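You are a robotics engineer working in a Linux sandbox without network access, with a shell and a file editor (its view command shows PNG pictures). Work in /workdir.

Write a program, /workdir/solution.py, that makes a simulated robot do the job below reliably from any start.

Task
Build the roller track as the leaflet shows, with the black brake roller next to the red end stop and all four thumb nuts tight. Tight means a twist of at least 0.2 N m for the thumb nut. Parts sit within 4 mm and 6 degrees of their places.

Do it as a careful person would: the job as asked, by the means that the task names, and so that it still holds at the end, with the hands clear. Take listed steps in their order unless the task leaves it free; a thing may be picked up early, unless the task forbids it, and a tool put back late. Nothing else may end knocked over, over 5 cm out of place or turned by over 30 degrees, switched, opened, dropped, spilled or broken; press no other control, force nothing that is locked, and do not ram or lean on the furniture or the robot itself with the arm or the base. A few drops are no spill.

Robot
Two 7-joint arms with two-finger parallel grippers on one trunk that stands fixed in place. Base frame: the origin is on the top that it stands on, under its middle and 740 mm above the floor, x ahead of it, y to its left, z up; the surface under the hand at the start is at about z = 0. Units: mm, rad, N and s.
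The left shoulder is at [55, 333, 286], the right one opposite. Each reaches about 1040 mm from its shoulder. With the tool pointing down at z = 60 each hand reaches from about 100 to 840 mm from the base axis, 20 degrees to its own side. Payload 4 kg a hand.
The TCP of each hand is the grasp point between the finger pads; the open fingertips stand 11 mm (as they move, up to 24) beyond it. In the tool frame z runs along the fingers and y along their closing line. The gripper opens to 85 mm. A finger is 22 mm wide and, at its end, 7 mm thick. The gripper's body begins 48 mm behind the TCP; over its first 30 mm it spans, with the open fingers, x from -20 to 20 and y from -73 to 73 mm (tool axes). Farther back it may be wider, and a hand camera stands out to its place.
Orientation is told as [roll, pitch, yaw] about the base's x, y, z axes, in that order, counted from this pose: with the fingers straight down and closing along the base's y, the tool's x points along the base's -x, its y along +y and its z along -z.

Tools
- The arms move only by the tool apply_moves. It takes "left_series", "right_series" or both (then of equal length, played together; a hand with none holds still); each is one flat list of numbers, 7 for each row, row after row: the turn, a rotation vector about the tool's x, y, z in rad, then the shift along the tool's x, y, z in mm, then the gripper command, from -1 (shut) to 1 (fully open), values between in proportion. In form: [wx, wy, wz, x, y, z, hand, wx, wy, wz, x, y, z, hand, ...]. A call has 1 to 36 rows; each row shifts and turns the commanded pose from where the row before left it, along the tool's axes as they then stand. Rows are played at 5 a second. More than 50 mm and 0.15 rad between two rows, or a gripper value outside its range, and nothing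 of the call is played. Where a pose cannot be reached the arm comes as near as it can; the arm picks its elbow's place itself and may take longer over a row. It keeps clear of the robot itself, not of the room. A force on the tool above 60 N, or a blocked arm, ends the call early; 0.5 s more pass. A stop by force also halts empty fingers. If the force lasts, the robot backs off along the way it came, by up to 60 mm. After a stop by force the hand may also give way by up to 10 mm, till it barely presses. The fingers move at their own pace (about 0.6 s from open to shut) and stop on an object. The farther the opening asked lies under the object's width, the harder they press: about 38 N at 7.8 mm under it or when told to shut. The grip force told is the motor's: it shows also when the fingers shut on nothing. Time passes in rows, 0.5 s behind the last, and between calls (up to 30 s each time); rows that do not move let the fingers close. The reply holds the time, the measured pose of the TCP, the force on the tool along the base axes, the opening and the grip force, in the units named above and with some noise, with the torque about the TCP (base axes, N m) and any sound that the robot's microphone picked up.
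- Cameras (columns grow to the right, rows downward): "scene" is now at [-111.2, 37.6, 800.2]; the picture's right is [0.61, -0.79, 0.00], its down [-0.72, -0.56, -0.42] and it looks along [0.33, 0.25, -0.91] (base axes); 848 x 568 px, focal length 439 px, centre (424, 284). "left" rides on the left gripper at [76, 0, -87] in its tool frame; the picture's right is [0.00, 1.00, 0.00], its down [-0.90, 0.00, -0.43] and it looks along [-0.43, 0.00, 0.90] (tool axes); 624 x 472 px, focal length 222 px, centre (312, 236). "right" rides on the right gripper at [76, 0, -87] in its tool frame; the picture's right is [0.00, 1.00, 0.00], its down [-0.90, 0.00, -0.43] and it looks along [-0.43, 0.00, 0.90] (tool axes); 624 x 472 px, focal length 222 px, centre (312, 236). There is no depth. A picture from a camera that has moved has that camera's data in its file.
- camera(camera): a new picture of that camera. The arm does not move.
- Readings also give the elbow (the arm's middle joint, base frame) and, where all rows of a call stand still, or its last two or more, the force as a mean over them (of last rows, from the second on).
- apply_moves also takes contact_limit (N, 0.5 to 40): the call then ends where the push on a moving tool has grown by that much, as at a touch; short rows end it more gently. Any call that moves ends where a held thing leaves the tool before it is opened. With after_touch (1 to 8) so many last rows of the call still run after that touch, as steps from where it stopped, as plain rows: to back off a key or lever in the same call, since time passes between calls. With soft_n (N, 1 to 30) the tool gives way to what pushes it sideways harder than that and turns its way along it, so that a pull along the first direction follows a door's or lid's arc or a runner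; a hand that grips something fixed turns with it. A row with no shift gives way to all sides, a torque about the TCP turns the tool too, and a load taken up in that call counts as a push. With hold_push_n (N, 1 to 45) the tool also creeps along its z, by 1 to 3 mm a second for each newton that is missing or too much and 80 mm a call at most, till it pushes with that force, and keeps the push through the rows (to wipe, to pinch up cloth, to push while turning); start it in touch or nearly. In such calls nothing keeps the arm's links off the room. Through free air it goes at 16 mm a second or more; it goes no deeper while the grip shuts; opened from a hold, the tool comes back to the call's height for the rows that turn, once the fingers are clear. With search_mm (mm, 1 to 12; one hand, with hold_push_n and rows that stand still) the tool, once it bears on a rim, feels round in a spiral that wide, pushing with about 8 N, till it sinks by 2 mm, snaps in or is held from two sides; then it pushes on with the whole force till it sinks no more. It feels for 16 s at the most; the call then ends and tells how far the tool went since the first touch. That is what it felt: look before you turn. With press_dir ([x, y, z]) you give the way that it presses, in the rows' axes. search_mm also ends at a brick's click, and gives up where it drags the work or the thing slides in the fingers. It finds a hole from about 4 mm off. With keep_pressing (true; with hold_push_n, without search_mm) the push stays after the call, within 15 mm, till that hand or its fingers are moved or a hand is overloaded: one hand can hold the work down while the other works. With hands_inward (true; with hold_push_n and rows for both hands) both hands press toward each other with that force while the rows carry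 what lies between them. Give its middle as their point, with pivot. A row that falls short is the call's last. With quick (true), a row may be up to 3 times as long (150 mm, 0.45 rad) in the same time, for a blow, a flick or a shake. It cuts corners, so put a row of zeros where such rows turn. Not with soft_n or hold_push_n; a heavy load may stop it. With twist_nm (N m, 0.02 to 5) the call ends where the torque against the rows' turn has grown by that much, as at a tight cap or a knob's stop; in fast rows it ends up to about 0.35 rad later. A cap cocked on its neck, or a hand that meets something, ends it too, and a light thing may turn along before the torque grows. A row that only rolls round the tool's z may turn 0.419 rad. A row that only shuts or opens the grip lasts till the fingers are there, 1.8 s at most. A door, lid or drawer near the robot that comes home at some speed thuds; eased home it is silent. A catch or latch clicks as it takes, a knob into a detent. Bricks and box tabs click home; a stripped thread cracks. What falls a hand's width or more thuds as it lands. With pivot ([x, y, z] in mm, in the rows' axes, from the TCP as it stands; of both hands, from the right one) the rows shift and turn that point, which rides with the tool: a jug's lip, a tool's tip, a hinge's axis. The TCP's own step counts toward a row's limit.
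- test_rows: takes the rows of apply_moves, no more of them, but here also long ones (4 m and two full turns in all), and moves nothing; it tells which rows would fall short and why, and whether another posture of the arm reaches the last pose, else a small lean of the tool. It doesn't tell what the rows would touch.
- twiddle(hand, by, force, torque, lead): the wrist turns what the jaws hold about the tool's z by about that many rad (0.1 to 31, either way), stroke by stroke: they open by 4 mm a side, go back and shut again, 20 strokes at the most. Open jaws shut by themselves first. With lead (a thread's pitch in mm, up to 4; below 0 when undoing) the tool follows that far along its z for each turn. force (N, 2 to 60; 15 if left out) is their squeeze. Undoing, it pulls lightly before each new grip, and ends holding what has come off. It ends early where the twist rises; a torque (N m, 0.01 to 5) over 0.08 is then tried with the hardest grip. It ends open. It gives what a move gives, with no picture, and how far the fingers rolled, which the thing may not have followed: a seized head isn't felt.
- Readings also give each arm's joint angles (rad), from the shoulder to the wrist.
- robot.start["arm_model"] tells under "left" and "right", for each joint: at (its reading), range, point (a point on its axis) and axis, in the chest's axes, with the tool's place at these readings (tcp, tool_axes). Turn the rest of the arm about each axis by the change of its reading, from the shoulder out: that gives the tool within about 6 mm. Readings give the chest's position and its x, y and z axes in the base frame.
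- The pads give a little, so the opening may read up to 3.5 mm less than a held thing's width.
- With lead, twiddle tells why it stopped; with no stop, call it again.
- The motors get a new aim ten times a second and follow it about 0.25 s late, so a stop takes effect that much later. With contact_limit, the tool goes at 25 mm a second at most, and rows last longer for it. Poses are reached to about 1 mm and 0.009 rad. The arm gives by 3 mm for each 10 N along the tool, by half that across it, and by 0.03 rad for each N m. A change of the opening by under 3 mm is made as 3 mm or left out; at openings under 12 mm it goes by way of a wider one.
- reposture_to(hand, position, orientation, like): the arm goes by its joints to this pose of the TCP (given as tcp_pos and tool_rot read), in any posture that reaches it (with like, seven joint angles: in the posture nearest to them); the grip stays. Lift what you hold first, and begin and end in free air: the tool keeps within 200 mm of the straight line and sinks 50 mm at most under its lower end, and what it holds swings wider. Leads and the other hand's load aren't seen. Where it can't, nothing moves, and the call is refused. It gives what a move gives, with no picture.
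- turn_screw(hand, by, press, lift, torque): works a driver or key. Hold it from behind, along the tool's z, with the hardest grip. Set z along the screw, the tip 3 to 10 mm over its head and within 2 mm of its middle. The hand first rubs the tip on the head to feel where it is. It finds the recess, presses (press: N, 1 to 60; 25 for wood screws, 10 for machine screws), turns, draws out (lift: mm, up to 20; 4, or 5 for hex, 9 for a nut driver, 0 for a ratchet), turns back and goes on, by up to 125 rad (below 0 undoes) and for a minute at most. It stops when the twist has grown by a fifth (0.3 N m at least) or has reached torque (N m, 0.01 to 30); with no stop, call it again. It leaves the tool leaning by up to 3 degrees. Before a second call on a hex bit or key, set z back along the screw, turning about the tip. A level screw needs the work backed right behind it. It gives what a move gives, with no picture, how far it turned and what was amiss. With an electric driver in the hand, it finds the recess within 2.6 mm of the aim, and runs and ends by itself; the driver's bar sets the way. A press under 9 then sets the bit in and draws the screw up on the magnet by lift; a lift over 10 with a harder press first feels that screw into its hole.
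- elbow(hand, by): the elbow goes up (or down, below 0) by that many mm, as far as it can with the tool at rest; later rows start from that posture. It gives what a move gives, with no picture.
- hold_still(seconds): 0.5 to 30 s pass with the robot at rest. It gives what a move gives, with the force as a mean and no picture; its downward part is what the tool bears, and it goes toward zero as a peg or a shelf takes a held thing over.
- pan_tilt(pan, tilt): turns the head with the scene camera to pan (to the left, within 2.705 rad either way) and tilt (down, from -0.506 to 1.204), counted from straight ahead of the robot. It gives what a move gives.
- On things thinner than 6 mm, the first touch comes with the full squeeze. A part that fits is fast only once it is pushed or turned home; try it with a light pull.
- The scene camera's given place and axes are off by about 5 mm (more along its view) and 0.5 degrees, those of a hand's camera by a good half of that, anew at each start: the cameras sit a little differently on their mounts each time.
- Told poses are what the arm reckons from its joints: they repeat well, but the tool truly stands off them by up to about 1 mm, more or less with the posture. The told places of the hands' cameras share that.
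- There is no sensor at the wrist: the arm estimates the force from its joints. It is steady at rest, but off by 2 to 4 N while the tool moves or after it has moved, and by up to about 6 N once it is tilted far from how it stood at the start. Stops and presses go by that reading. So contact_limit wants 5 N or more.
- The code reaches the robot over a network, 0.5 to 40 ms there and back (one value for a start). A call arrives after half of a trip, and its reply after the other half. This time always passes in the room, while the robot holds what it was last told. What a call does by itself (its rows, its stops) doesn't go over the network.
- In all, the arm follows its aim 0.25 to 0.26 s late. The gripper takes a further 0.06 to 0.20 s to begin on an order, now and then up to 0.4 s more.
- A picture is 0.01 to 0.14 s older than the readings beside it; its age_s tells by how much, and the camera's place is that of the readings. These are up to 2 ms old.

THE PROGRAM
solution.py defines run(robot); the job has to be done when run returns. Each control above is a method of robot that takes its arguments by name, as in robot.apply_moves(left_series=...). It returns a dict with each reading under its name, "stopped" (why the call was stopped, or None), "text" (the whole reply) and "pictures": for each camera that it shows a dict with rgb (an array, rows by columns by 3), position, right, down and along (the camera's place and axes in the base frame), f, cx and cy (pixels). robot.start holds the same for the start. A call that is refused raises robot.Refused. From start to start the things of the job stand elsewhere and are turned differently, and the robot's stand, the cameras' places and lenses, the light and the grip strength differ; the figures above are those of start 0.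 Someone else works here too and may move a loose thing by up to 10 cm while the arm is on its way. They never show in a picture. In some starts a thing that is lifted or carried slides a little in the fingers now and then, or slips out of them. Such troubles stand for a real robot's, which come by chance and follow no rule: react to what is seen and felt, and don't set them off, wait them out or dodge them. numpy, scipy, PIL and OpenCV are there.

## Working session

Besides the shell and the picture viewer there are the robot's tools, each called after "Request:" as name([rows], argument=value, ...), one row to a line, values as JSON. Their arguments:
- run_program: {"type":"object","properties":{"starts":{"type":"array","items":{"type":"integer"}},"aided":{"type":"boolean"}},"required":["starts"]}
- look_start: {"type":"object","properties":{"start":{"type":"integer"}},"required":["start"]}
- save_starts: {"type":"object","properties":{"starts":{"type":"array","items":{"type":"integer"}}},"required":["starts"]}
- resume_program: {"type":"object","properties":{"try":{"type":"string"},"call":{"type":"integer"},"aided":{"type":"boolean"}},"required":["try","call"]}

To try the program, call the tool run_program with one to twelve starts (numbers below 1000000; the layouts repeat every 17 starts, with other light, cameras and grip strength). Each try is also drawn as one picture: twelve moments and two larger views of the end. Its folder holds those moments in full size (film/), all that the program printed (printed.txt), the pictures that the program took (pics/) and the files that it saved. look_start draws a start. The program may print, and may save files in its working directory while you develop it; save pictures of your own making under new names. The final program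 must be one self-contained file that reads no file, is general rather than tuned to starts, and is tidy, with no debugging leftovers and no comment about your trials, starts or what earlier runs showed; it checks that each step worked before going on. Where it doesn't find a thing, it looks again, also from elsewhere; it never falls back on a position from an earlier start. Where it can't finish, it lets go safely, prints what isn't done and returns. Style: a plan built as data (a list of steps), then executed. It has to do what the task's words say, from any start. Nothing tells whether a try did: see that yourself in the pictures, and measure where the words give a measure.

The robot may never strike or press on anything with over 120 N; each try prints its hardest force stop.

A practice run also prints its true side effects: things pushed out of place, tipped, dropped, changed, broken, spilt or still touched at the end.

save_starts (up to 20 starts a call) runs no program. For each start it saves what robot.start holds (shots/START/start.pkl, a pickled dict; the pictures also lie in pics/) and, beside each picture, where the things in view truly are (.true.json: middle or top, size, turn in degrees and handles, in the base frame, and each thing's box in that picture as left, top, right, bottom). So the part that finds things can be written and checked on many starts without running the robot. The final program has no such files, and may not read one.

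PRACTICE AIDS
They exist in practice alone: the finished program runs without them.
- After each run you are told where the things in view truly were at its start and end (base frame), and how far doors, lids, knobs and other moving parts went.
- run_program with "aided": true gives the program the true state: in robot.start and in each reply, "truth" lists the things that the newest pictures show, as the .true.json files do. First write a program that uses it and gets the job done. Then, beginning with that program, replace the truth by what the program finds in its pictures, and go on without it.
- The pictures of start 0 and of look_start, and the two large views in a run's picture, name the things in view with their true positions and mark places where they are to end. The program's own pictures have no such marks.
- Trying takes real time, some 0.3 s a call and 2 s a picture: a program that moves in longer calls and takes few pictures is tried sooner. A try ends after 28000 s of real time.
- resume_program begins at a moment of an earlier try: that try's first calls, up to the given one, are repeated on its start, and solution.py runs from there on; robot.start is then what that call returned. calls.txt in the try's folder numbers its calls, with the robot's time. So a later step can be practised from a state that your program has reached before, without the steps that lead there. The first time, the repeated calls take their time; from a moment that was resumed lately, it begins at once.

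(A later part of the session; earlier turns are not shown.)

View /workdir/v/a.png

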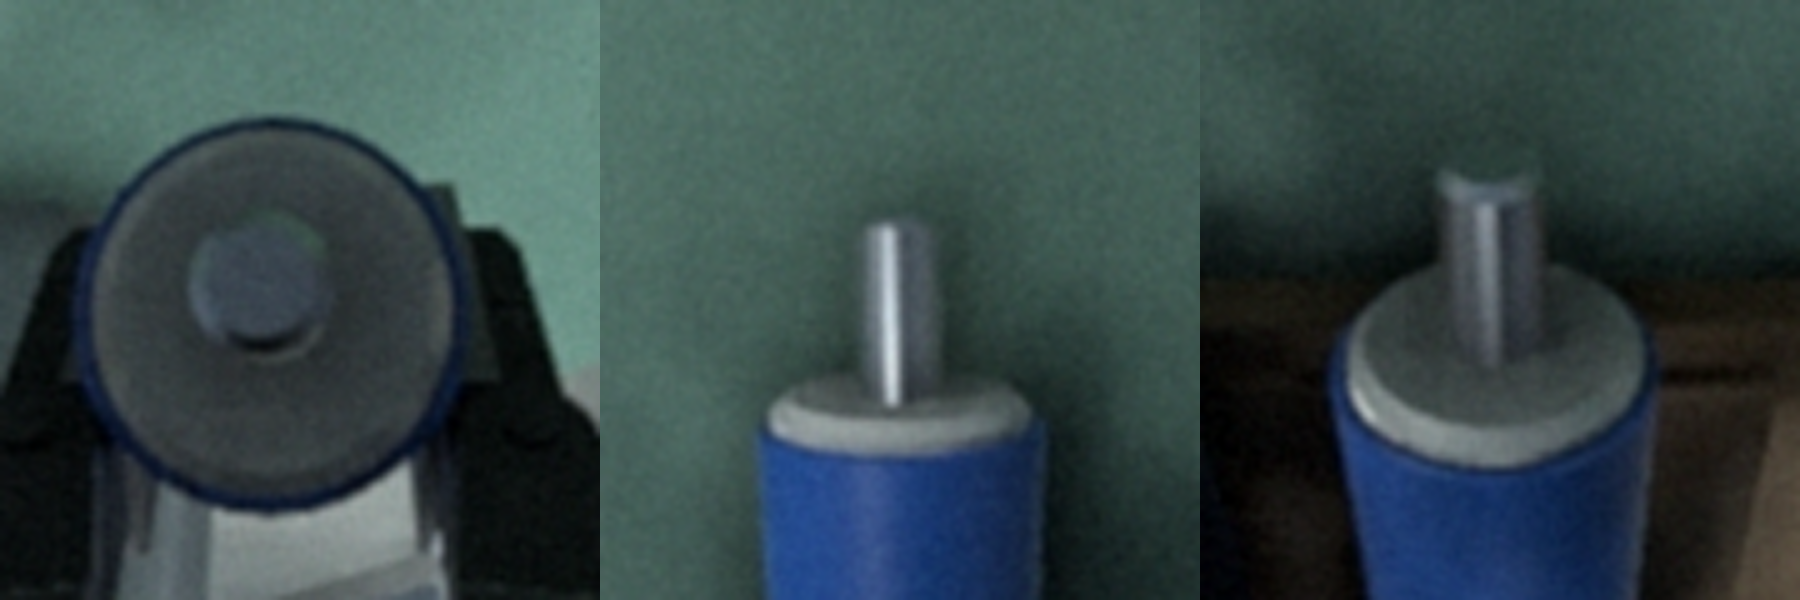

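```bash
cd /workdir && ls && wc -l src/*.py && diff -r src src_final1 && echo same
```

```text
_e.py
_res.py
_spots.py
_t.py
_t2.py
a1.py
a2.py
a3.py
a4.py
a5.py
a6.py
a7.py
a8.py
build.py
c13.pkl
c13b.pkl
cs.py
dev.py
dv.py
e1.py
ed.py
ev.py
frames.pkl
geo.py
lay.pkl
lay.py
lg.sh
lint.py
m1.py
m7.pkl
mock.py
mont.py
pics
res.py
runs
shots
sol.py
solution.py
solution_final1.py
src
src_013
src_016
src_028
src_032
src_037
src_041
src_052
src_final1
start0
state007.pkl
t1.py
t10.py
t11.py
t12.py
t13.py
t14.py
t15.py
t16.py
t17.py
t18.py
t19.py
t2.py
t20.py
t3.py
t4.py
t5.py
t6.py
t7.py
t8.py
t9.py
v
x1.py
x10.py
x11.py
x2.py
x3.py
x4.py
x5.py
x6.py
x7.py
x8.py
x9.py
xlib.py
   98 src/10_base.py
  166 src/15_shapes.py
  130 src/20_view.py
  111 src/30_search.py
  184 src/40_fit.py
   62 src/45_room.py
  335 src/50_arm.py
  807 src/60_job.py
 1893 total
same
```

```bash
cd /workdir && cat src/10_base.py src/15_shapes.py
```

```text
"""Build the roller track: rollers, brake roller, end stop, guide rails and thumb nuts.

The frame is found in the pictures and serves to calibrate each hand's camera. Each part is then
measured where it lies, again in the fingers, and once more in its place. Units: mm, rad, N.
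"""
from collections import defaultdict, deque
from contextlib import suppress
from dataclasses import dataclass, replace
from functools import cached_property
from itertools import islice, product

import cv2
import numpy as np
from scipy.sparse.csgraph import dijkstra
from scipy.spatial.transform import Rotation

HANDS = ("left", "right")
UP = np.array([0.0, 0.0, 1.0])
TOOL_DOWN = np.diag([-1.0, 1.0, -1.0])


class Trouble(Exception):
    """A step did not work out."""


# ---------------------------------------------------------------- poses

def turn(vector):
    return cv2.Rodrigues(np.asarray(vector, float))[0]


def turn_vector(matrix):
    return Rotation.from_matrix(matrix).as_rotvec()


def wrap(angle):
    return (angle + np.pi) % (2 * np.pi) - np.pi


def pose(position, rotation=np.eye(3)):
    matrix = np.eye(4)
    matrix[:3, :3], matrix[:3, 3] = rotation, position
    return matrix


def flat_pose(x, y, z, yaw=0.0):
    return pose([x, y, z], turn(UP * yaw))


def pitched(angle):
    return pose([0, 0, 0], turn([0, angle, 0]))


def tool_pose(x, y, z, yaw, lean=0.0):
    """Fingers down. The camera's side is opposite to yaw; lean swings it over the fingers."""
    return pose([x, y, z], turn(UP * yaw) @ turn([0, lean, 0]) @ TOOL_DOWN)


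def inverse(matrix):
    return pose(-matrix[:3, :3].T @ matrix[:3, 3], matrix[:3, :3].T)


def apply(matrix, points):
    return np.asarray(points, float) @ matrix[:3, :3].T + matrix[:3, 3]


def nudge(step):
    """The pose of a shift and a turn, given as six numbers."""
    return pose(step[:3], turn(step[3:6]))


def raised(matrix, by):
    return pose(UP * by) @ matrix


def heading(matrix):
    """Direction of the pose's x axis in plan."""
    return np.arctan2(matrix[1, 0], matrix[0, 0])


def tool_yaw(matrix):
    return np.arctan2(-matrix[..., 0, 1], matrix[..., 1, 1])


def apart(a, b):
    """Distance of two poses in plan."""
    return np.hypot(*(a[:2, 3] - b[:2, 3]))


def angle_between(a, b):
    return np.linalg.norm(turn_vector(a[:3, :3].T @ b[:3, :3]))


def ride(poses, points):
    """The points as each of several poses carries them."""
    return points @ np.swapaxes(poses[:, :3, :3], 1, 2) + poses[:, None, :3, 3]


# ---------------------------------------------------------------- the kit (mm)

def box(x0, x1, y0, y1, z0, z1):
    return np.array([[x, y, z] for x in (x0, x1) for y in (y0, y1) for z in (z0, z1)], float)


def rod(radius, start, end, axis):
    """Corners of a cylinder along the x (0) or z (2) axis."""
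    angles = np.linspace(0, 2 * np.pi, 32, endpoint=False)
    rim = radius * np.stack([np.cos(angles), np.sin(angles)], 1)
    return np.vstack([np.insert(rim, axis, at, 1) for at in (start, end)])


def grid(xs, ys, zs):
    return np.array([[x, y, z] for x in xs for y in ys for z in zs], float)


# The frame's x runs toward the end stop; its origin is on the table.
BAR_Y, BAR_TOP, BAR_END = 69.0, 40.0, 169.5
SLOTS = (-125.0, -75.0, -25.0, 25.0, 75.0, 115.0)
STUD_X, STUD_Y, STUD_TOP = 152.0, 68.0, 62.0
STUDS = [(x, y) for x in (-STUD_X, STUD_X) for y in (-STUD_Y, STUD_Y)]
TEETH = list(zip([-BAR_END] + [x + 5.2 for x in SLOTS], [x - 5.2 for x in SLOTS] + [BAR_END]))
FRAME_TOPS = [box(x0, x1, y - 10, y + 10, BAR_TOP, BAR_TOP)[::2]
              for x0, x1 in TEETH for y in (-BAR_Y, BAR_Y)]
FRAME_BLOCKS = [*[box(-BAR_END, BAR_END, y - 10, y + 10, 0, BAR_TOP) for y in (-BAR_Y, BAR_Y)],
                *[box(x - 12, x + 12, -BAR_Y, BAR_Y, 0, 8) for x in (-155, 155)],
                *[box(x - 12, x + 12, y - 9, y + 9, 0, 6) for x in (-98, 98) for y in (-88, 88)],
                *[box(x - 8, x + 8, y - 8, y + 8, 0, STUD_TOP) for x, y in STUDS]]


def frame_model(_):
    return [("metal", FRAME_TOPS, [])]


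def stud_model(_):
    shank = np.vstack([rod(2.8, 50, STUD_TOP - 3, 2), rod(1.4, STUD_TOP, STUD_TOP, 2)])
    return [("neutral", [shank], [rod(4, 48, 48, 2)])]


@dataclass(frozen=True, eq=False)
class Part:
    """A kind of part in one way of lying. Its origin is its middle, its x runs along it and its z is up."""
    name: str
    colour: str
    solids: list         # what shows of it in that colour
    half: tuple          # half length, width and height of its body
    levels: tuple        # heights of its middle where it may lie: first on the table, then on the frame
    held_width: float
    opening: float       # of the fingers on their way to it
    tip_level: float     # of the fingertips when they hold it
    offsets: tuple = (0,)    # of the grip along it, toward the hand's camera; the first is the best
    leans: tuple = (0.0, -0.2, 0.2, -0.4, 0.4)
    symmetry: int = 2        # equal positions in a full turn
    upright: "Part" = None   # if it has fallen over: the kind that it is
    tipped: float = 0.0      # rad by which a nut has fallen over, about its y

    def model(self, eye):
        """(colour, solids, solids that hide them) for a camera at eye, in the part's axes."""
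        if self is NUT:
            return [(self.colour, self.solids, [rod(13.4, -8, -4, 2)]), ("brass", [rod(5.55, 8, 8, 2)], [])]
        if self.tipped and apply(pitched(-self.tipped), eye)[2] > 0.4 * np.linalg.norm(eye):
            return [(self.colour, self.solids, []), ("brass", [apply(pitched(self.tipped), rod(5.55, 5, 5, 2))], [])]
        if self in ROLLERS and abs(eye[0]) > self.half[0] + 2:
            face = [rod(14, *[np.copysign(self.half[0], eye[0])] * 2, 0)]
            return [(self.colour, self.solids, face), ("not_" + self.colour, face, [])]
        return [(self.colour, self.solids, [])]

    @cached_property
    def body(self):
        _, width, height = self.half
        return self.solids + [rod(width, -height, height, 2)] * (self is NUT)

    @cached_property
    def spheres(self):
        """Rows of x, y, z and radius that cover it."""
        length = 0 if NUT in (self, self.upright) else max(self.half[0] - 8, 62)
        return np.array([[x, 0, 0, max(self.half[1:])] for x in np.linspace(-length, length, int(length / 12) + 2)])

    @cached_property
    def turns(self):
        return np.array([flat_pose(0, 0, 0, 2 * np.pi * k / self.symmetry) for k in range(self.symmetry)])

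    def grip(self, offset, lean):
        """The tool's pose in the part's axes."""
        return (tool_pose(-offset, 0, self.tip_level + 6 + 9 * abs(np.sin(lean)), 0, lean)
                @ flat_pose(0, 0, 6 - finger_tip(self.held_width)))

    @cached_property
    def grips(self):
        """All grips that differ, each with its cost."""
        return [(flat_pose(0, 0, 0, yaw) @ self.grip(offset, lean), 0.5 * rank + 2.5 * abs(lean))
                for rank, offset in enumerate(self.offsets) for lean in self.leans
                for yaw in ((0, np.pi) if self.symmetry == 1 else (0,))]


def on_its_side(part, offset):
    """A long part that has fallen over; the fingers take it by its top and its foot."""
    length, width, height = part.half
    return Part(part.name, part.colour, [apply(ON_SIDE, solid) for solid in part.solids], (length, height, width),
                (width, BAR_TOP + width), 2 * height - 0.5, 2 * height + 14, 2 - width, (offset,),
                symmetry=1, upright=part)


def tipped_nut(angle, level):
    """A nut that has fallen over; its origin is the middle of its knurled wheel, at that level."""
    solids = [apply(pitched(angle), solid) for solid in (rod(13.3, -5, 5, 2), rod(7.5, -11, -5, 2))]
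    return replace(NUT, colour="dark", solids=solids, half=(13, 13, level), levels=(level, 40 + level, 15), opening=40,
                   tip_level=max(1.5 - level, -9), leans=(-0.3, -0.45, 0.7), upright=NUT, tipped=angle)


ON_SIDE = nudge([0, 0, 0, np.pi / 2, 0, 0])
ROLLER = Part("track roller", "blue", [rod(13.9, -53.6, 53.6, 0)], (53.6, 14, 14), (20, 32, 48), 28, 33.5, -8)
BRAKE = replace(ROLLER, name="brake roller", colour="black")
ROLLERS = (ROLLER, BRAKE)
STOP = Part("end stop", "red", [box(-55.3, 55.3, -8, 8, -26, 24.7), box(-72, 72, -4, 4, -14, -1.3)],
            (55, 8, 26), (26, 40, 56), 16, 28, 3)
RAIL = Part("guide rail", "yellow",
            [box(-165.3, 165.3, -10.5, 10.5, -16, -8.2), box(-107.6, 107.6, -5.5, 5.5, -9, 15.5)],
            (165, 10, 16), (16, 56, 72), 12, 24, -4, offsets=(55, 78, 30))
NUT = Part("thumb nut", "nut", [rod(13.4, 8, 8, 2)], (13, 13, 8), (8, 48, 62, 16), 26, 36, -4, symmetry=16)
UPSIDE_DOWN = tipped_nut(np.pi, 5)
ON_ITS_RIM = replace(tipped_nut(np.pi / 2, 13.3), symmetry=1)
FALLEN = [on_its_side(STOP, 30), on_its_side(RAIL, 55), UPSIDE_DOWN, ON_ITS_RIM]

# The hand camera in the tool's axes, as it is meant to be mounted.
MOUNT = pose([76.2, 0, -86.5], turn([0, -0.4448, 0]) @ turn([0, 0, np.pi / 2]))
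UPPER_ARM, FOREARM, WRIST = 420.8, 314.3, 309.5    # from the shoulder to the elbow, to the wrist, to the TCP
# Rows of x, y, z and radius that cover the gripper's body, its camera and the wrist.
BODY = np.array([[0, 0, -z, 47] for z in range(100, 320, 40)] + [[80, 0, -97, 28], [48, 0, -112, 30]]
                + [[0, -46, -76, 23], [0, 46, -76, 23], [45, -18, -165, 34], [45, 18, -165, 34]], float)


def finger_tip(width):
    """How far the fingertips stand beyond the TCP."""
    return np.sqrt(57.5 ** 2 - (width / 2 - 5.7) ** 2) - 33


def gripper_solids(width):
    half, tip = width / 2, finger_tip(width)
    solids = [box(-38, 38, -22, 22, -80, -66), box(-30, 30, -38, 38, -80, -64)]
    for side in (-1, 1):
        def link(x, y0, y1, z0, z1):
            return box(-x, x, side * y0, side * y1, z0, z1)
        solids += [link(11.5, half - 0.5, half + 8, tip - 38, tip + 0.5),
                   np.vstack([link(14, half, half + 12, tip - 34, tip - 30),
                              link(14, half, half + 32, tip - 57, tip - 46)]),
                   np.vstack([link(20, half, half + 14, tip - 46, tip - 39), link(20, 6, 22, -78, -76)]),
                   np.vstack([link(14, half + 10, half + 32, tip - 57, tip - 46), link(14, 25, 69, -88, -66)])]
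    return solids


def finger_points(width):
    """Points on the underside of the fingers and their links."""
    half, tip = width / 2, finger_tip(width)
    rows = ((11, 0, 0), (11, 7, 0), (6, 15, 6), (11, 7, 16), (14, 12, 30), (14, 22, 38), (14, 32, 46))
    return np.vstack([grid((-x, 0, x), (-half - y, half + y), [tip - z]) for x, y, z in rows])


def hand_spheres(width):
    """Spheres that cover the whole hand."""
    half, tip = width / 2, finger_tip(width)
    rows = ((4, 9, 12), (4, 28, 12), (15, 51, 19))
    return np.vstack([BODY, [[0, side * (half + y), tip - z, radius] for y, z, radius in rows for side in (-1, 1)]])
```

```bash
cd /workdir && cat src/60_job.py | head -420
```

```text
# ---------------------------------------------------------------- the plan

@dataclass(frozen=True, eq=False)
class Step:
    action: str          # a method of Job
    text: str
    part: Part = None
    seat: tuple = None   # x, y, z and yaw of the part in the frame's axes


ACROSS = np.pi / 2
NUT_LOOSE, NUT_TIGHT = 62.0, 56.0    # heights of a nut's middle
PLAN = [
    Step("survey", "find the frame"),
    Step("calibrate", "measure the frame"),
    *[Step("fit", f"fit track roller {k + 1}", ROLLER, (SLOTS[k], 0, 30, ACROSS)) for k in range(4)],
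    Step("fit", "fit the brake roller", BRAKE, (SLOTS[4], 0, 30, ACROSS)),
    Step("fit", "fit the end stop", STOP, (SLOTS[5], 0, 40, ACROSS)),
    *[Step("fit", f"fit guide rail {k + 1}", RAIL, (0, y, 56, 0)) for k, y in enumerate((STUD_Y, -STUD_Y))],
    *[Step(action, f"{action} thumb nut {k + 1}", NUT, (*stud, NUT_LOOSE, 0))
      for k, stud in enumerate(STUDS) for action in ("fit", "tighten")],
    Step("inspect", "check the track"),
]
ATTEMPTS = 6
CLEAR = 86.0         # fingertips and loads travel at this height or above
STAND_OFF = flat_pose(0, 0, -70)    # of a hand from a part that the other one holds
THREAD = 2 * np.pi * (NUT_LOOSE - NUT_TIGHT)    # rad from a nut's first turn to its seat
OVERRUN = 3.0        # rad that the fingers turn beyond that; they slip once the nut is tight


@dataclass
class Piece:
    """A part as a picture shows it."""
    part: Part
    pose: np.ndarray
    quality: float

    def is_at(self, other):
        return overlap(self.part, self.pose, other)


@dataclass
class Move:
    """One way to take a part from where it lies to a goal."""
    cost: float
    arm: Arm
    part: Part
    lying: np.ndarray
    goal: np.ndarray
    grip: np.ndarray      # the tool in the part's axes
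    relay: bool = False   # the goal is a spot on the table, on the way to the seat
    sweep: bool = False   # the shut fingers push the part to the goal
    taking: np.ndarray = None    # in the part's axes, the other hand's tool that takes it over at the goal


def above(tool, width):
    """The pose over a grip from which the hand looks and travels."""
    return raised(tool, max(35.0, CLEAR + finger_tip(width) - tool[2, 3]))


def lifted(part, placed):
    """The part at the height at which it is carried."""
    return raised(placed, max(25.0, CLEAR + part.half[2] - placed[2, 3]))


def levelled(placed):
    return flat_pose(*placed[:3, 3], heading(placed))


def is_in_seat(part, placed, seat):
    """Whether both ends of the part are at those of its seat. The next wrong places lie well beyond the limits."""
    along, across, under, over = {NUT: (4, 4, 9, 9), RAIL: (4.5, 6, 15, 5)}.get(part, (4.5, 4, 6, 6))
    ends = np.outer((-1, 1), [part.half[0] * (part is not NUT), 0, 0])
    found = apply(inverse(seat) @ placed, ends)
    off = found[found[:, 0].argsort()] - ends
    return ((off > [-along, -across, -under]) & (off < [along, across, over])).all()


class Job:
    """What is known of the table, and the actions that the plan names."""

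    def __init__(self, robot):
        self.robot = robot
        readings = dict(robot.start)
        self.arms = [Arm(robot, name, readings) for name in HANDS]
        self.arm = None
        self.room = Room([arm.shoulder for arm in self.arms])
        self.views = deque(maxlen=7)
        self.frame = None
        self.fitted = {}    # step: pose of its part
        self.turned = defaultdict(float)    # seat: rad that its nut has been turned
        self.upset = set()  # kinds of parts that have given trouble, and may have fallen over
        self.attempt = 0    # at the step under way
        self.move = None    # the one under way
        self.failed = []    # moves that ended in trouble

    # ------------------------------------------------------------ getting about

    def way(self, arm, goal):
        """Poses that rise to the travelling height and lead to a goal."""
        if arm.load is None:
            rise = CLEAR + finger_tip(arm.opening) - arm.aim[2, 3]
        else:
            part, hold = arm.load
            rise = CLEAR - apply(arm.aim @ hold, np.vstack(part.body))[:, 2].min()
        start = arm.polar_now()
        poses = between(arm.aim, raised(arm.aim, rise), 25) + [raised(arm.aim, rise)] if rise > 8 else []
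        start[2] += rise * bool(poses)
        poses += route(arm, self.room, self.frame, start, arm.polar(goal[None])[0]) + [goal]
        return [tool for a, b in zip([arm.aim] + poses, poses) for tool in between(a, b, 49, 0.148)]

    def travel(self, arm, goal):
        """Go to a pose. Where the robot is in its own way, step aside, unwind the arm and go on from there."""
        arm.parked = False
        stopped = arm.play(self.way(arm, goal))
        if stopped == "out of reach":
            steps = np.array([pose(shift) @ arm.aim for shift in rod(60, 0, 25, 2)])
            arm.ease(steps[np.minimum(arm.leeway(steps), self.room.clearance(steps, arm.spheres) / 20).argmax()])
            if arm.is_wound_up:
                arm.unwind()
            arm.follow(self.way(arm, goal))
        elif stopped:
            raise Trouble(stopped)

    def park(self, arm):
        """Put a hand aside, high up on its own side."""
        if arm.parked:
            return
        now = arm.polar_now()
        spots = [(430, bearing, 330) for bearing in (1.0, 1.4, 1.9)] + [(350, bearing, 520) for bearing in (-0.5, -0.2)]
        places = np.array([[radius, arm.side * bearing, z, np.clip(now[3] + change, 1.2, 5.1), 0, 0]
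                           for radius, bearing, z in spots for change in (-1, 0, 1)])
        tools = arm.from_polar(places)
        cost = row_count(now, places) + 30 * ramp(self.room.clearance(tools, arm.spheres), 80, 0)
        cost += 100 * (places[:, 2] > 500) + 30 * ramp(np.linalg.norm((tools - self.frame)[:, :2, 3], axis=1), 600, 300)
        for index, place in enumerate(places):
            arc = np.linspace([place[0], now[1], *place[2:]], place, 12)
            cost[index] += 1000 * (self.room.to_wall(arm.from_polar(arc)[:, :3, 3]).min() < 95)
        self.travel(arm, tools[cost.argmin()])
        if arm.is_wound_up:
            with suppress(self.robot.Refused):
                arm.unwind()
            self.travel(arm, tools[cost.argmin()])
        arm.parked = True

    def other(self, arm):
        return self.arms[arm is self.arms[0]]

    def use(self, arm):
        self.arm = arm
        self.park(self.other(arm))

    def distance_cost(self, arm, tools):
        return row_count(arm.polar_now(), arm.polar(tools)) / 50 + 0.5 * (arm is not self.arm)

    def viewpoint(self, arm, points, height, spins):
        """The best pose to see the points from, with its cost."""
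        centre = points.mean(0)
        spots = flat_pose(*centre[:2], height)[None] + np.zeros((81, 1, 1))
        spots[:, :3, 3] += grid(*[np.linspace(-280, 280, 9)] * 2, [0])
        spots[:, :3, :3] = TOOL_DOWN
        places = np.array([[*place[:3], spin, 0, lean] for place in arm.polar(spots)
                           for spin in spins for lean in (-0.35, 0, 0.25)])
        tools = arm.from_polar(places)
        cost = effort(arm, self.room, tools, hand_spheres(85)) + 4 * (1 - arm.sees(tools, points))
        distance = np.linalg.norm(ride(tools, arm.mount[None, :3, 3])[:, 0] - centre, axis=1)
        cost += distance / min(150, 1.5 * np.abs(points - centre).max() + 1)
        return cost.min(), tools[cost.argmin()]

    # ------------------------------------------------------------ looking

    def keep(self, view):
        self.room.note(view)
        self.views.appendleft(view)
        return view

    def look_from_head(self):
        return self.keep(View(self.robot.camera(camera="scene")["pictures"]["scene"]))

    def look(self, arm, in_depth=False):
        """A picture from a hand; in depth, with a second one from beside it."""
        view, here = arm.look(), arm.aim
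        sides = np.array([raised(here, 15) @ flat_pose(0, shift, 0) for shift in (110, -110, 70, -70)])
        costs = effort(arm, self.room, sides, arm.spheres) + [0, 0, 1, 1]
        if in_depth and np.isfinite(costs.min()):
            with suppress(Trouble):
                arm.line(sides[costs.argmin()])
                view.sights.append(arm.look())
            arm.line(here)
        return self.keep(view)

    def look_at(self, centre, size=130, height=215):
        """Show a patch of the table to the hand that sees it best."""
        points = centre * [1, 1, 0] + grid(*[np.linspace(-size, size, 5)] * 2, [20])
        points = points[self.room.distance(points) > 0]
        options = []
        for arm in self.arms if len(points) else []:
            cost, tool = self.viewpoint(arm, points, height, np.linspace(0.8, 5.5, 6))
            options.append((cost + self.distance_cost(arm, tool[None])[0], arm, tool))
        cost, arm, tool = min(options, key=lambda option: option[0], default=(np.inf, None, None))
        if np.isinf(cost):
            return None
        self.use(arm)
        arm.opening = 85
        with suppress(Trouble):
            self.travel(arm, tool)
        return self.look(arm)

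    def pictures(self, part):
        """The latest pictures of the table, then new ones from all around.

        A nut is hard to see in the shade between the ends of the bars, so at last these are swept out."""
        yield from list(self.views)
        yield self.look_from_head()
        back = flat_pose(*self.frame[:3, 3], heading(self.room.wall))
        for x, y in ((0, -380), (0, 380), (0, 0), (-200, -300), (-200, 300), (-200, 0), (200, -380),
                     (200, 380), (0, -620), (0, 620), (170, 0)):
            view = self.look_at(apply(back, [x, y, 0]))
            if view is not None:
                yield view
        for x, y in product((-155, 155), (-48, 0, 48)) if part is NUT else ():
            move = self.choose([Piece(UPSIDE_DOWN, self.frame @ flat_pose(x, y, 13), 0)], None)
            if move is not None:
                yield self.sweep(move)

    def built(self, kinds=(*ROLLERS, STOP, RAIL, NUT)):
        """(solids, pose) of the parts on the frame."""
        return [(step.part.body, placed) for step, placed in self.fitted.items() if step.part in kinds]

    def on_frame(self, placed, half_length=0):
        points = apply(inverse(self.frame) @ placed, grid(np.linspace(-1, 1, 7) * half_length, [0], [0]))
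        return (np.abs(points[:, :2]) < [BAR_END + 12, BAR_Y + 22]).all(1).any()

    def in_pocket(self, part, placed):
        """Whether it is a nut that lies low by the ends of the bars, where the fingers have little room."""
        x, y, z = np.abs(apply(inverse(self.frame), placed[:3, 3]))
        return NUT in (part, part.upright) and 130 < x < BAR_END + 32 and y < BAR_Y - 10 and z < 30

    def find(self, part, view):
        """The loose parts of a kind that a picture shows, the surest first."""
        kinds = [part] + [kind for kind in FALLEN if kind.upright is part and part in self.upset]
        for kind in set(kinds) - set(view.found):
            view.found[kind] = [self.measure(kind, view, guess, score)
                                for score, guess in self.search(kind, view) if score > 0.4]
        taken = view.outdated + [placed for step, placed in self.fitted.items() if step.part is part]
        found, sure = [], 0.45 if self.attempt < 3 else 0.36    # a fallen part needs more evidence
        for piece in sorted(sum((view.found[kind] for kind in kinds), []), key=lambda piece: -piece.quality):
            if piece.quality > (sure if piece.part.upright else 0.3) and not any(map(piece.is_at, taken)):
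                found.append(piece)
                taken.append(piece.pose)
        return found

    def search(self, part, view):
        """Likely places of a part on the mat, within reach of the frame."""
        eye = view.camera[:3, 3]
        window = TABLE if view.tool is None else Window(*eye[:2], *[np.clip(2 * eye[2], 380, 600)] * 2)
        allowed = TABLE.values(cv2.blur(self.room.bare, (41, 41)), window.points) > 0.15
        allowed &= (self.room.distance(window.points) > 0) & window.inside(self.frame, 750, 420)
        if NUT in (part, part.upright):
            places = search_nuts(view) + (search_fallen_nuts(view, part.levels[0]) if part.tipped else [])
            on_studs = silhouette(view, self.built([NUT]))
            places = [(score, place) for score, place in places if not view.values(on_studs, place[None, :3, 3])[0]]
        else:
            places = search_part(view, part, window, allowed)
        return [(score, place) for score, place in places
                if window.values(allowed, place[:3, 3]) and np.linalg.norm(place[:2, 3] - eye[:2]) < 2 * eye[2]]

    def measure(self, part, view, guess, score):
        """Fit a part to a likely place, in each way in which it may lie there."""
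        ways = [(part.levels[0], 0.0)]
        if view.tool is not None and self.on_frame(guess, part.half[0]):
            ways += [(level, 0.0) for level in part.levels[1:]]
            if len(view.sights) > 1 and part.half[0] > 20:
                ways += product((part.half[2] + 22, part.levels[1] + 10), np.array([-1, 1]) * 18 / part.half[0])
        yaws = [0.0] if part.symmetry > 1 else np.arange(0, 2 * np.pi, np.pi / 4 if part.tipped else np.pi)
        pieces = []
        for (level, tilt), yaw in product(ways, yaws):
            start = flat_pose(*view.on_level(view.project(guess[:3, 3]), level), heading(guess) + yaw) @ pitched(tilt)
            depth, roll, rock = 5 if part in ROLLERS else 0.5, 0.001, 0.001
            if level != part.levels[0]:
                depth, rock = (5, 0.08) if len(view.sights) > 1 else (2, 0.005)
                roll, rock = (0.3, 0.3) if part.tipped else (roll, rock)
            swing = 0.4 if part.tipped else 0.06
            placed, share = fit(view, part.model, start, [10, 6, depth, roll, rock, swing], (10, 6, 3, 2))
            if (part.upright or part) in (STOP, RAIL) and share > 0.3:
                placed, share = fit(view, part.model, slid(view, part, placed, 75), [4, 2, depth, 0.001, rock, 0.01])
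            share *= ramp(filling(view, part, placed), 0.55, 0.8) * (0.6 + 0.4 * score)
            pieces.append(Piece(part, placed, share * (0.92 if part.upright else 1)))
        return max(pieces, key=lambda piece: piece.quality)

    def frame_in(self, view, hidden):
        """The frame's pose as this picture shows it."""
        placed, share = fit(view, frame_model, self.frame, [1.2, 1.2, 0.6, 0.001, 0.001, 0.003], (5, 3, 2), hidden)
        return levelled(placed) if share > 0.3 and apart(placed, self.frame) < 4 else self.frame

    def seat_in(self, view, step, hidden):
        """A step's seat as this picture shows it."""
        if step.part is not NUT:
            return self.frame_in(view, hidden + self.built()) @ flat_pose(*step.seat)
        guess = self.frame @ flat_pose(*step.seat[:2], 0)
        stud, share = fit(view, stud_model, guess, [1.2, 1.2, 0.2, 0, 0, 0], (4, 3, 2), hidden)
        return raised(stud if share > 0.4 and apart(stud, guess) < 3.5 else guess, step.seat[2])

    def seated(self, step, view):
        """The part's pose, if the picture shows it in its seat."""
        part = step.part
        hidden = self.built({RAIL: (*ROLLERS, STOP, NUT), NUT: ()}.get(part, (RAIL,)))
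        if part is NUT:
            seat = raised(self.frame @ flat_pose(*step.seat), -min(self.turned[step.seat], THREAD) / (2 * np.pi))
        else:
            seat = self.seat_in(view, step, [])
        rock = 0.04 if len(view.sights) > 1 else 0.004
        placed, share = fit(view, part.model, seat, [1, 0.7, 2, 0.001, rock, 0.003], (4, 3, 2), hidden)
        rock = rock if part in (RAIL, NUT) else 0.04
        elsewhere, other = fit(view, part.model, seat, [3, 2, 3, 0.001, rock, 0.02], hidden=hidden)
        if other > share + (0.15 if part is RAIL else 0.05):
            placed, share = elsewhere, other
        shown = share > 0.4 and filling(view, part, placed, hidden) > 0.7
        return placed if shown and is_in_seat(part, placed, seat) else None

    # ------------------------------------------------------------ choosing a grip

    def gap_to_track(self, points):
        """How far points are from the frame and the parts on it; below zero within or under them."""
        blocks = FRAME_BLOCKS + [apply(inverse(self.frame) @ placed, solid)
                                 for solids, placed in self.built() for solid in solids]
        lows, highs = np.array([[block.min(0) - 99 * UP, block.max(0)] for block in blocks]).swapaxes(0, 1)
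        local = apply(inverse(self.frame), points)[..., None, :]
        return outside(*np.moveaxis(np.maximum(lows - local, local - highs), -1, 0)).min(-1)

    def crowding(self, part, lying, tools):
        """Cost of a hand that would come down on something beside the part."""
        half, tip = part.opening / 2, finger_tip(part.opening)
        pads = ride(tools, grid((-10, 0, 10), (-half - 7, -half - 3, half + 3, half + 7), [tip]))
        beside = (np.abs(apply(inverse(lying), pads))[..., :2] > np.add(part.half[:2], 6)).any(-1)
        gap = np.minimum(self.gap_to_track(ride(tools, finger_points(part.opening))).min(1),
                         (self.gap_to_track(ride(tools, BODY[:, :3])) - BODY[:, 3]).min(1))
        return (beside & ~self.room.is_bare(pads)).mean(1) + 2 * ramp(gap, 3, -2) + ramp(gap, 0, -10)

    def moves(self, part, lying, goal, turns=None):
        """All ways to take a part to a goal or to one of its turns, the best first."""
        turns = part.turns if turns is None else turns
        moves = []
        for arm, (grip, awkward) in product(self.arms, part.grips):
            empty, loaded = hand_spheres(part.opening), loaded_spheres(part, inverse(grip))
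            picks, puts = lying @ part.turns @ grip, goal @ turns @ grip
            costs = []
            for tools, placed, spheres in ((picks, lying, empty), (puts, goal, loaded)):
                high = raised(tools, lifted(part, placed)[2, 3] - placed[2, 3])
                costs.append(np.maximum(effort(arm, self.room, tools, empty), effort(arm, self.room, high, spheres)))
            costs[0] += self.distance_cost(arm, picks) + self.crowding(part, lying, picks)
            for failed in self.failed:
                change = np.abs(inverse(failed.lying @ failed.grip) @ picks - np.eye(4))
                costs[0] += 0.7 * (failed.arm is arm) * (change[:, :3] < [0.15, 0.15, 0.15, 12]).all((1, 2))
            carry = row_count(arm.polar(picks)[:, None], arm.polar(puts)) / 40
            total = costs[0][:, None] + costs[1] + carry + awkward
            i, j = np.unravel_index(total.argmin(), total.shape)
            if np.isfinite(total[i, j]):
                moves.append(Move(total[i, j], arm, part, lying @ part.turns[i], goal @ turns[j], grip))
        return sorted(moves, key=lambda move: move.cost)

    def free_spots(self, part, near, yaws):
        """Places on the bare mat where a part can be laid down, the nearest first."""
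        length, width, height = part.half
        footprint = grid(np.arange(-length - 30, length + 31, 6), np.arange(-width - 28, width + 29, 6), [0])
        centres = TABLE.points[::8, ::8].reshape(-1, 3)
        centres = centres[np.linalg.norm(centres - near * [1, 1, 0], axis=1).argsort()]
        for centre, yaw in product(centres[self.room.is_bare(centres)], yaws):
            spot = flat_pose(*centre[:2], height, yaw)
            points = apply(spot, footprint)
            beside_frame = (np.abs(apply(inverse(self.frame), points))[:, :2] > [BAR_END + 5, BAR_Y + 20]).any(1)
            if beside_frame.all() and self.room.is_bare(points).all() and self.room.distance(points).min() > 30:
                yield spot

    def relays(self, part, lying, goal):
        """Ways to a spot on the table from which the part can go on to the goal."""
        yaws = [0.0] if part is NUT else [heading(lying), heading(goal), heading(goal) + ACROSS]
        middle = np.mean([arm.shoulder for arm in self.arms], 0) + [300, 0, 0]
        moves = []
        for spot in islice(self.free_spots(part, middle, yaws), 0, 90, 3):
            there, onward = self.moves(part, lying, spot), self.moves(part, spot, goal)
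            if there and onward:
                moves.append(replace(there[0], cost=there[0].cost + onward[0].cost + 1, relay=True))
        return sorted(moves, key=lambda move: move.cost)

    def exchanges(self, part, lying, _):
        """Ways to take a fallen part to where the other hand can take it by its top."""
        moves = []
        for x, z, yaw, swing in product((270, 330, 390), (140, 200, 280), (0, np.pi), (0, -0.4, 0.4)):
            meeting = flat_pose(x, 0, z, yaw + swing) @ nudge([0, 0, 0, -np.pi / 4, 0, 0])
            for move in self.moves(part, lying, meeting):
                far_end = flat_pose(0, 0, 0, np.pi * (move.grip[0, 3] < 0))
                taking = ON_SIDE @ far_end @ part.upright.grip(part.offsets[0], 0)
                cost = sum(effort(arm, self.room, meeting @ grip @ [np.eye(4), STAND_OFF], hand_spheres(part.opening))
                           for arm, grip in ((move.arm, move.grip), (self.other(move.arm), taking))).max()
                if move.arm.side * np.cos(yaw) > 0 and np.isfinite(cost):
                    moves.append(replace(move, cost=move.cost + 5 * cost, taking=taking))
        return moves

    def tiltings(self, part, lying, spot, tilt=1.25):
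        """Ways to lay a fallen nut on a spot, turned toward upright by an angle. The leaning hand needs room."""
        goal = flat_pose(*spot[:2, 3], 12 if tilt else part.levels[0], heading(spot)) @ pitched(-tilt)
        for move in self.moves(part, lying, goal, turns=part.turns[:1]):
            overhang = self.room.overhang(move.lying @ move.grip) + self.room.overhang(goal @ move.grip)
            yield replace(move, cost=move.cost + 3 * overhang, relay=True)

    def rightings(self, part, lying, _):
        """Ways to turn a fallen nut toward upright, or to take it to where that can be done."""
        moves = []
        for spot in islice(self.free_spots(part, lying[:3, 3], [0.0]), 0, 72, 12):
            for yaw, tilt in product(np.arange(0, 2 * np.pi, np.pi / 3), (1.25, 0)):
                there, onward = list(self.tiltings(part, lying, spot @ flat_pose(0, 0, 0, yaw), tilt)), 0.0
                if there and (part is UPSIDE_DOWN or not tilt):
                    then = ON_ITS_RIM if tilt else part
                    laid = flat_pose(*spot[:2, 3], then.levels[0], yaw)
                    onward = min((move.cost for move in self.tiltings(then, laid, laid)), default=np.inf)
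                moves += [replace(move, cost=move.cost + onward / 2 + 3 * (not tilt)) for move in there]
        return [move for move in moves if np.isfinite(move.cost)]

    def sweeps(self, part, lying, _):
```

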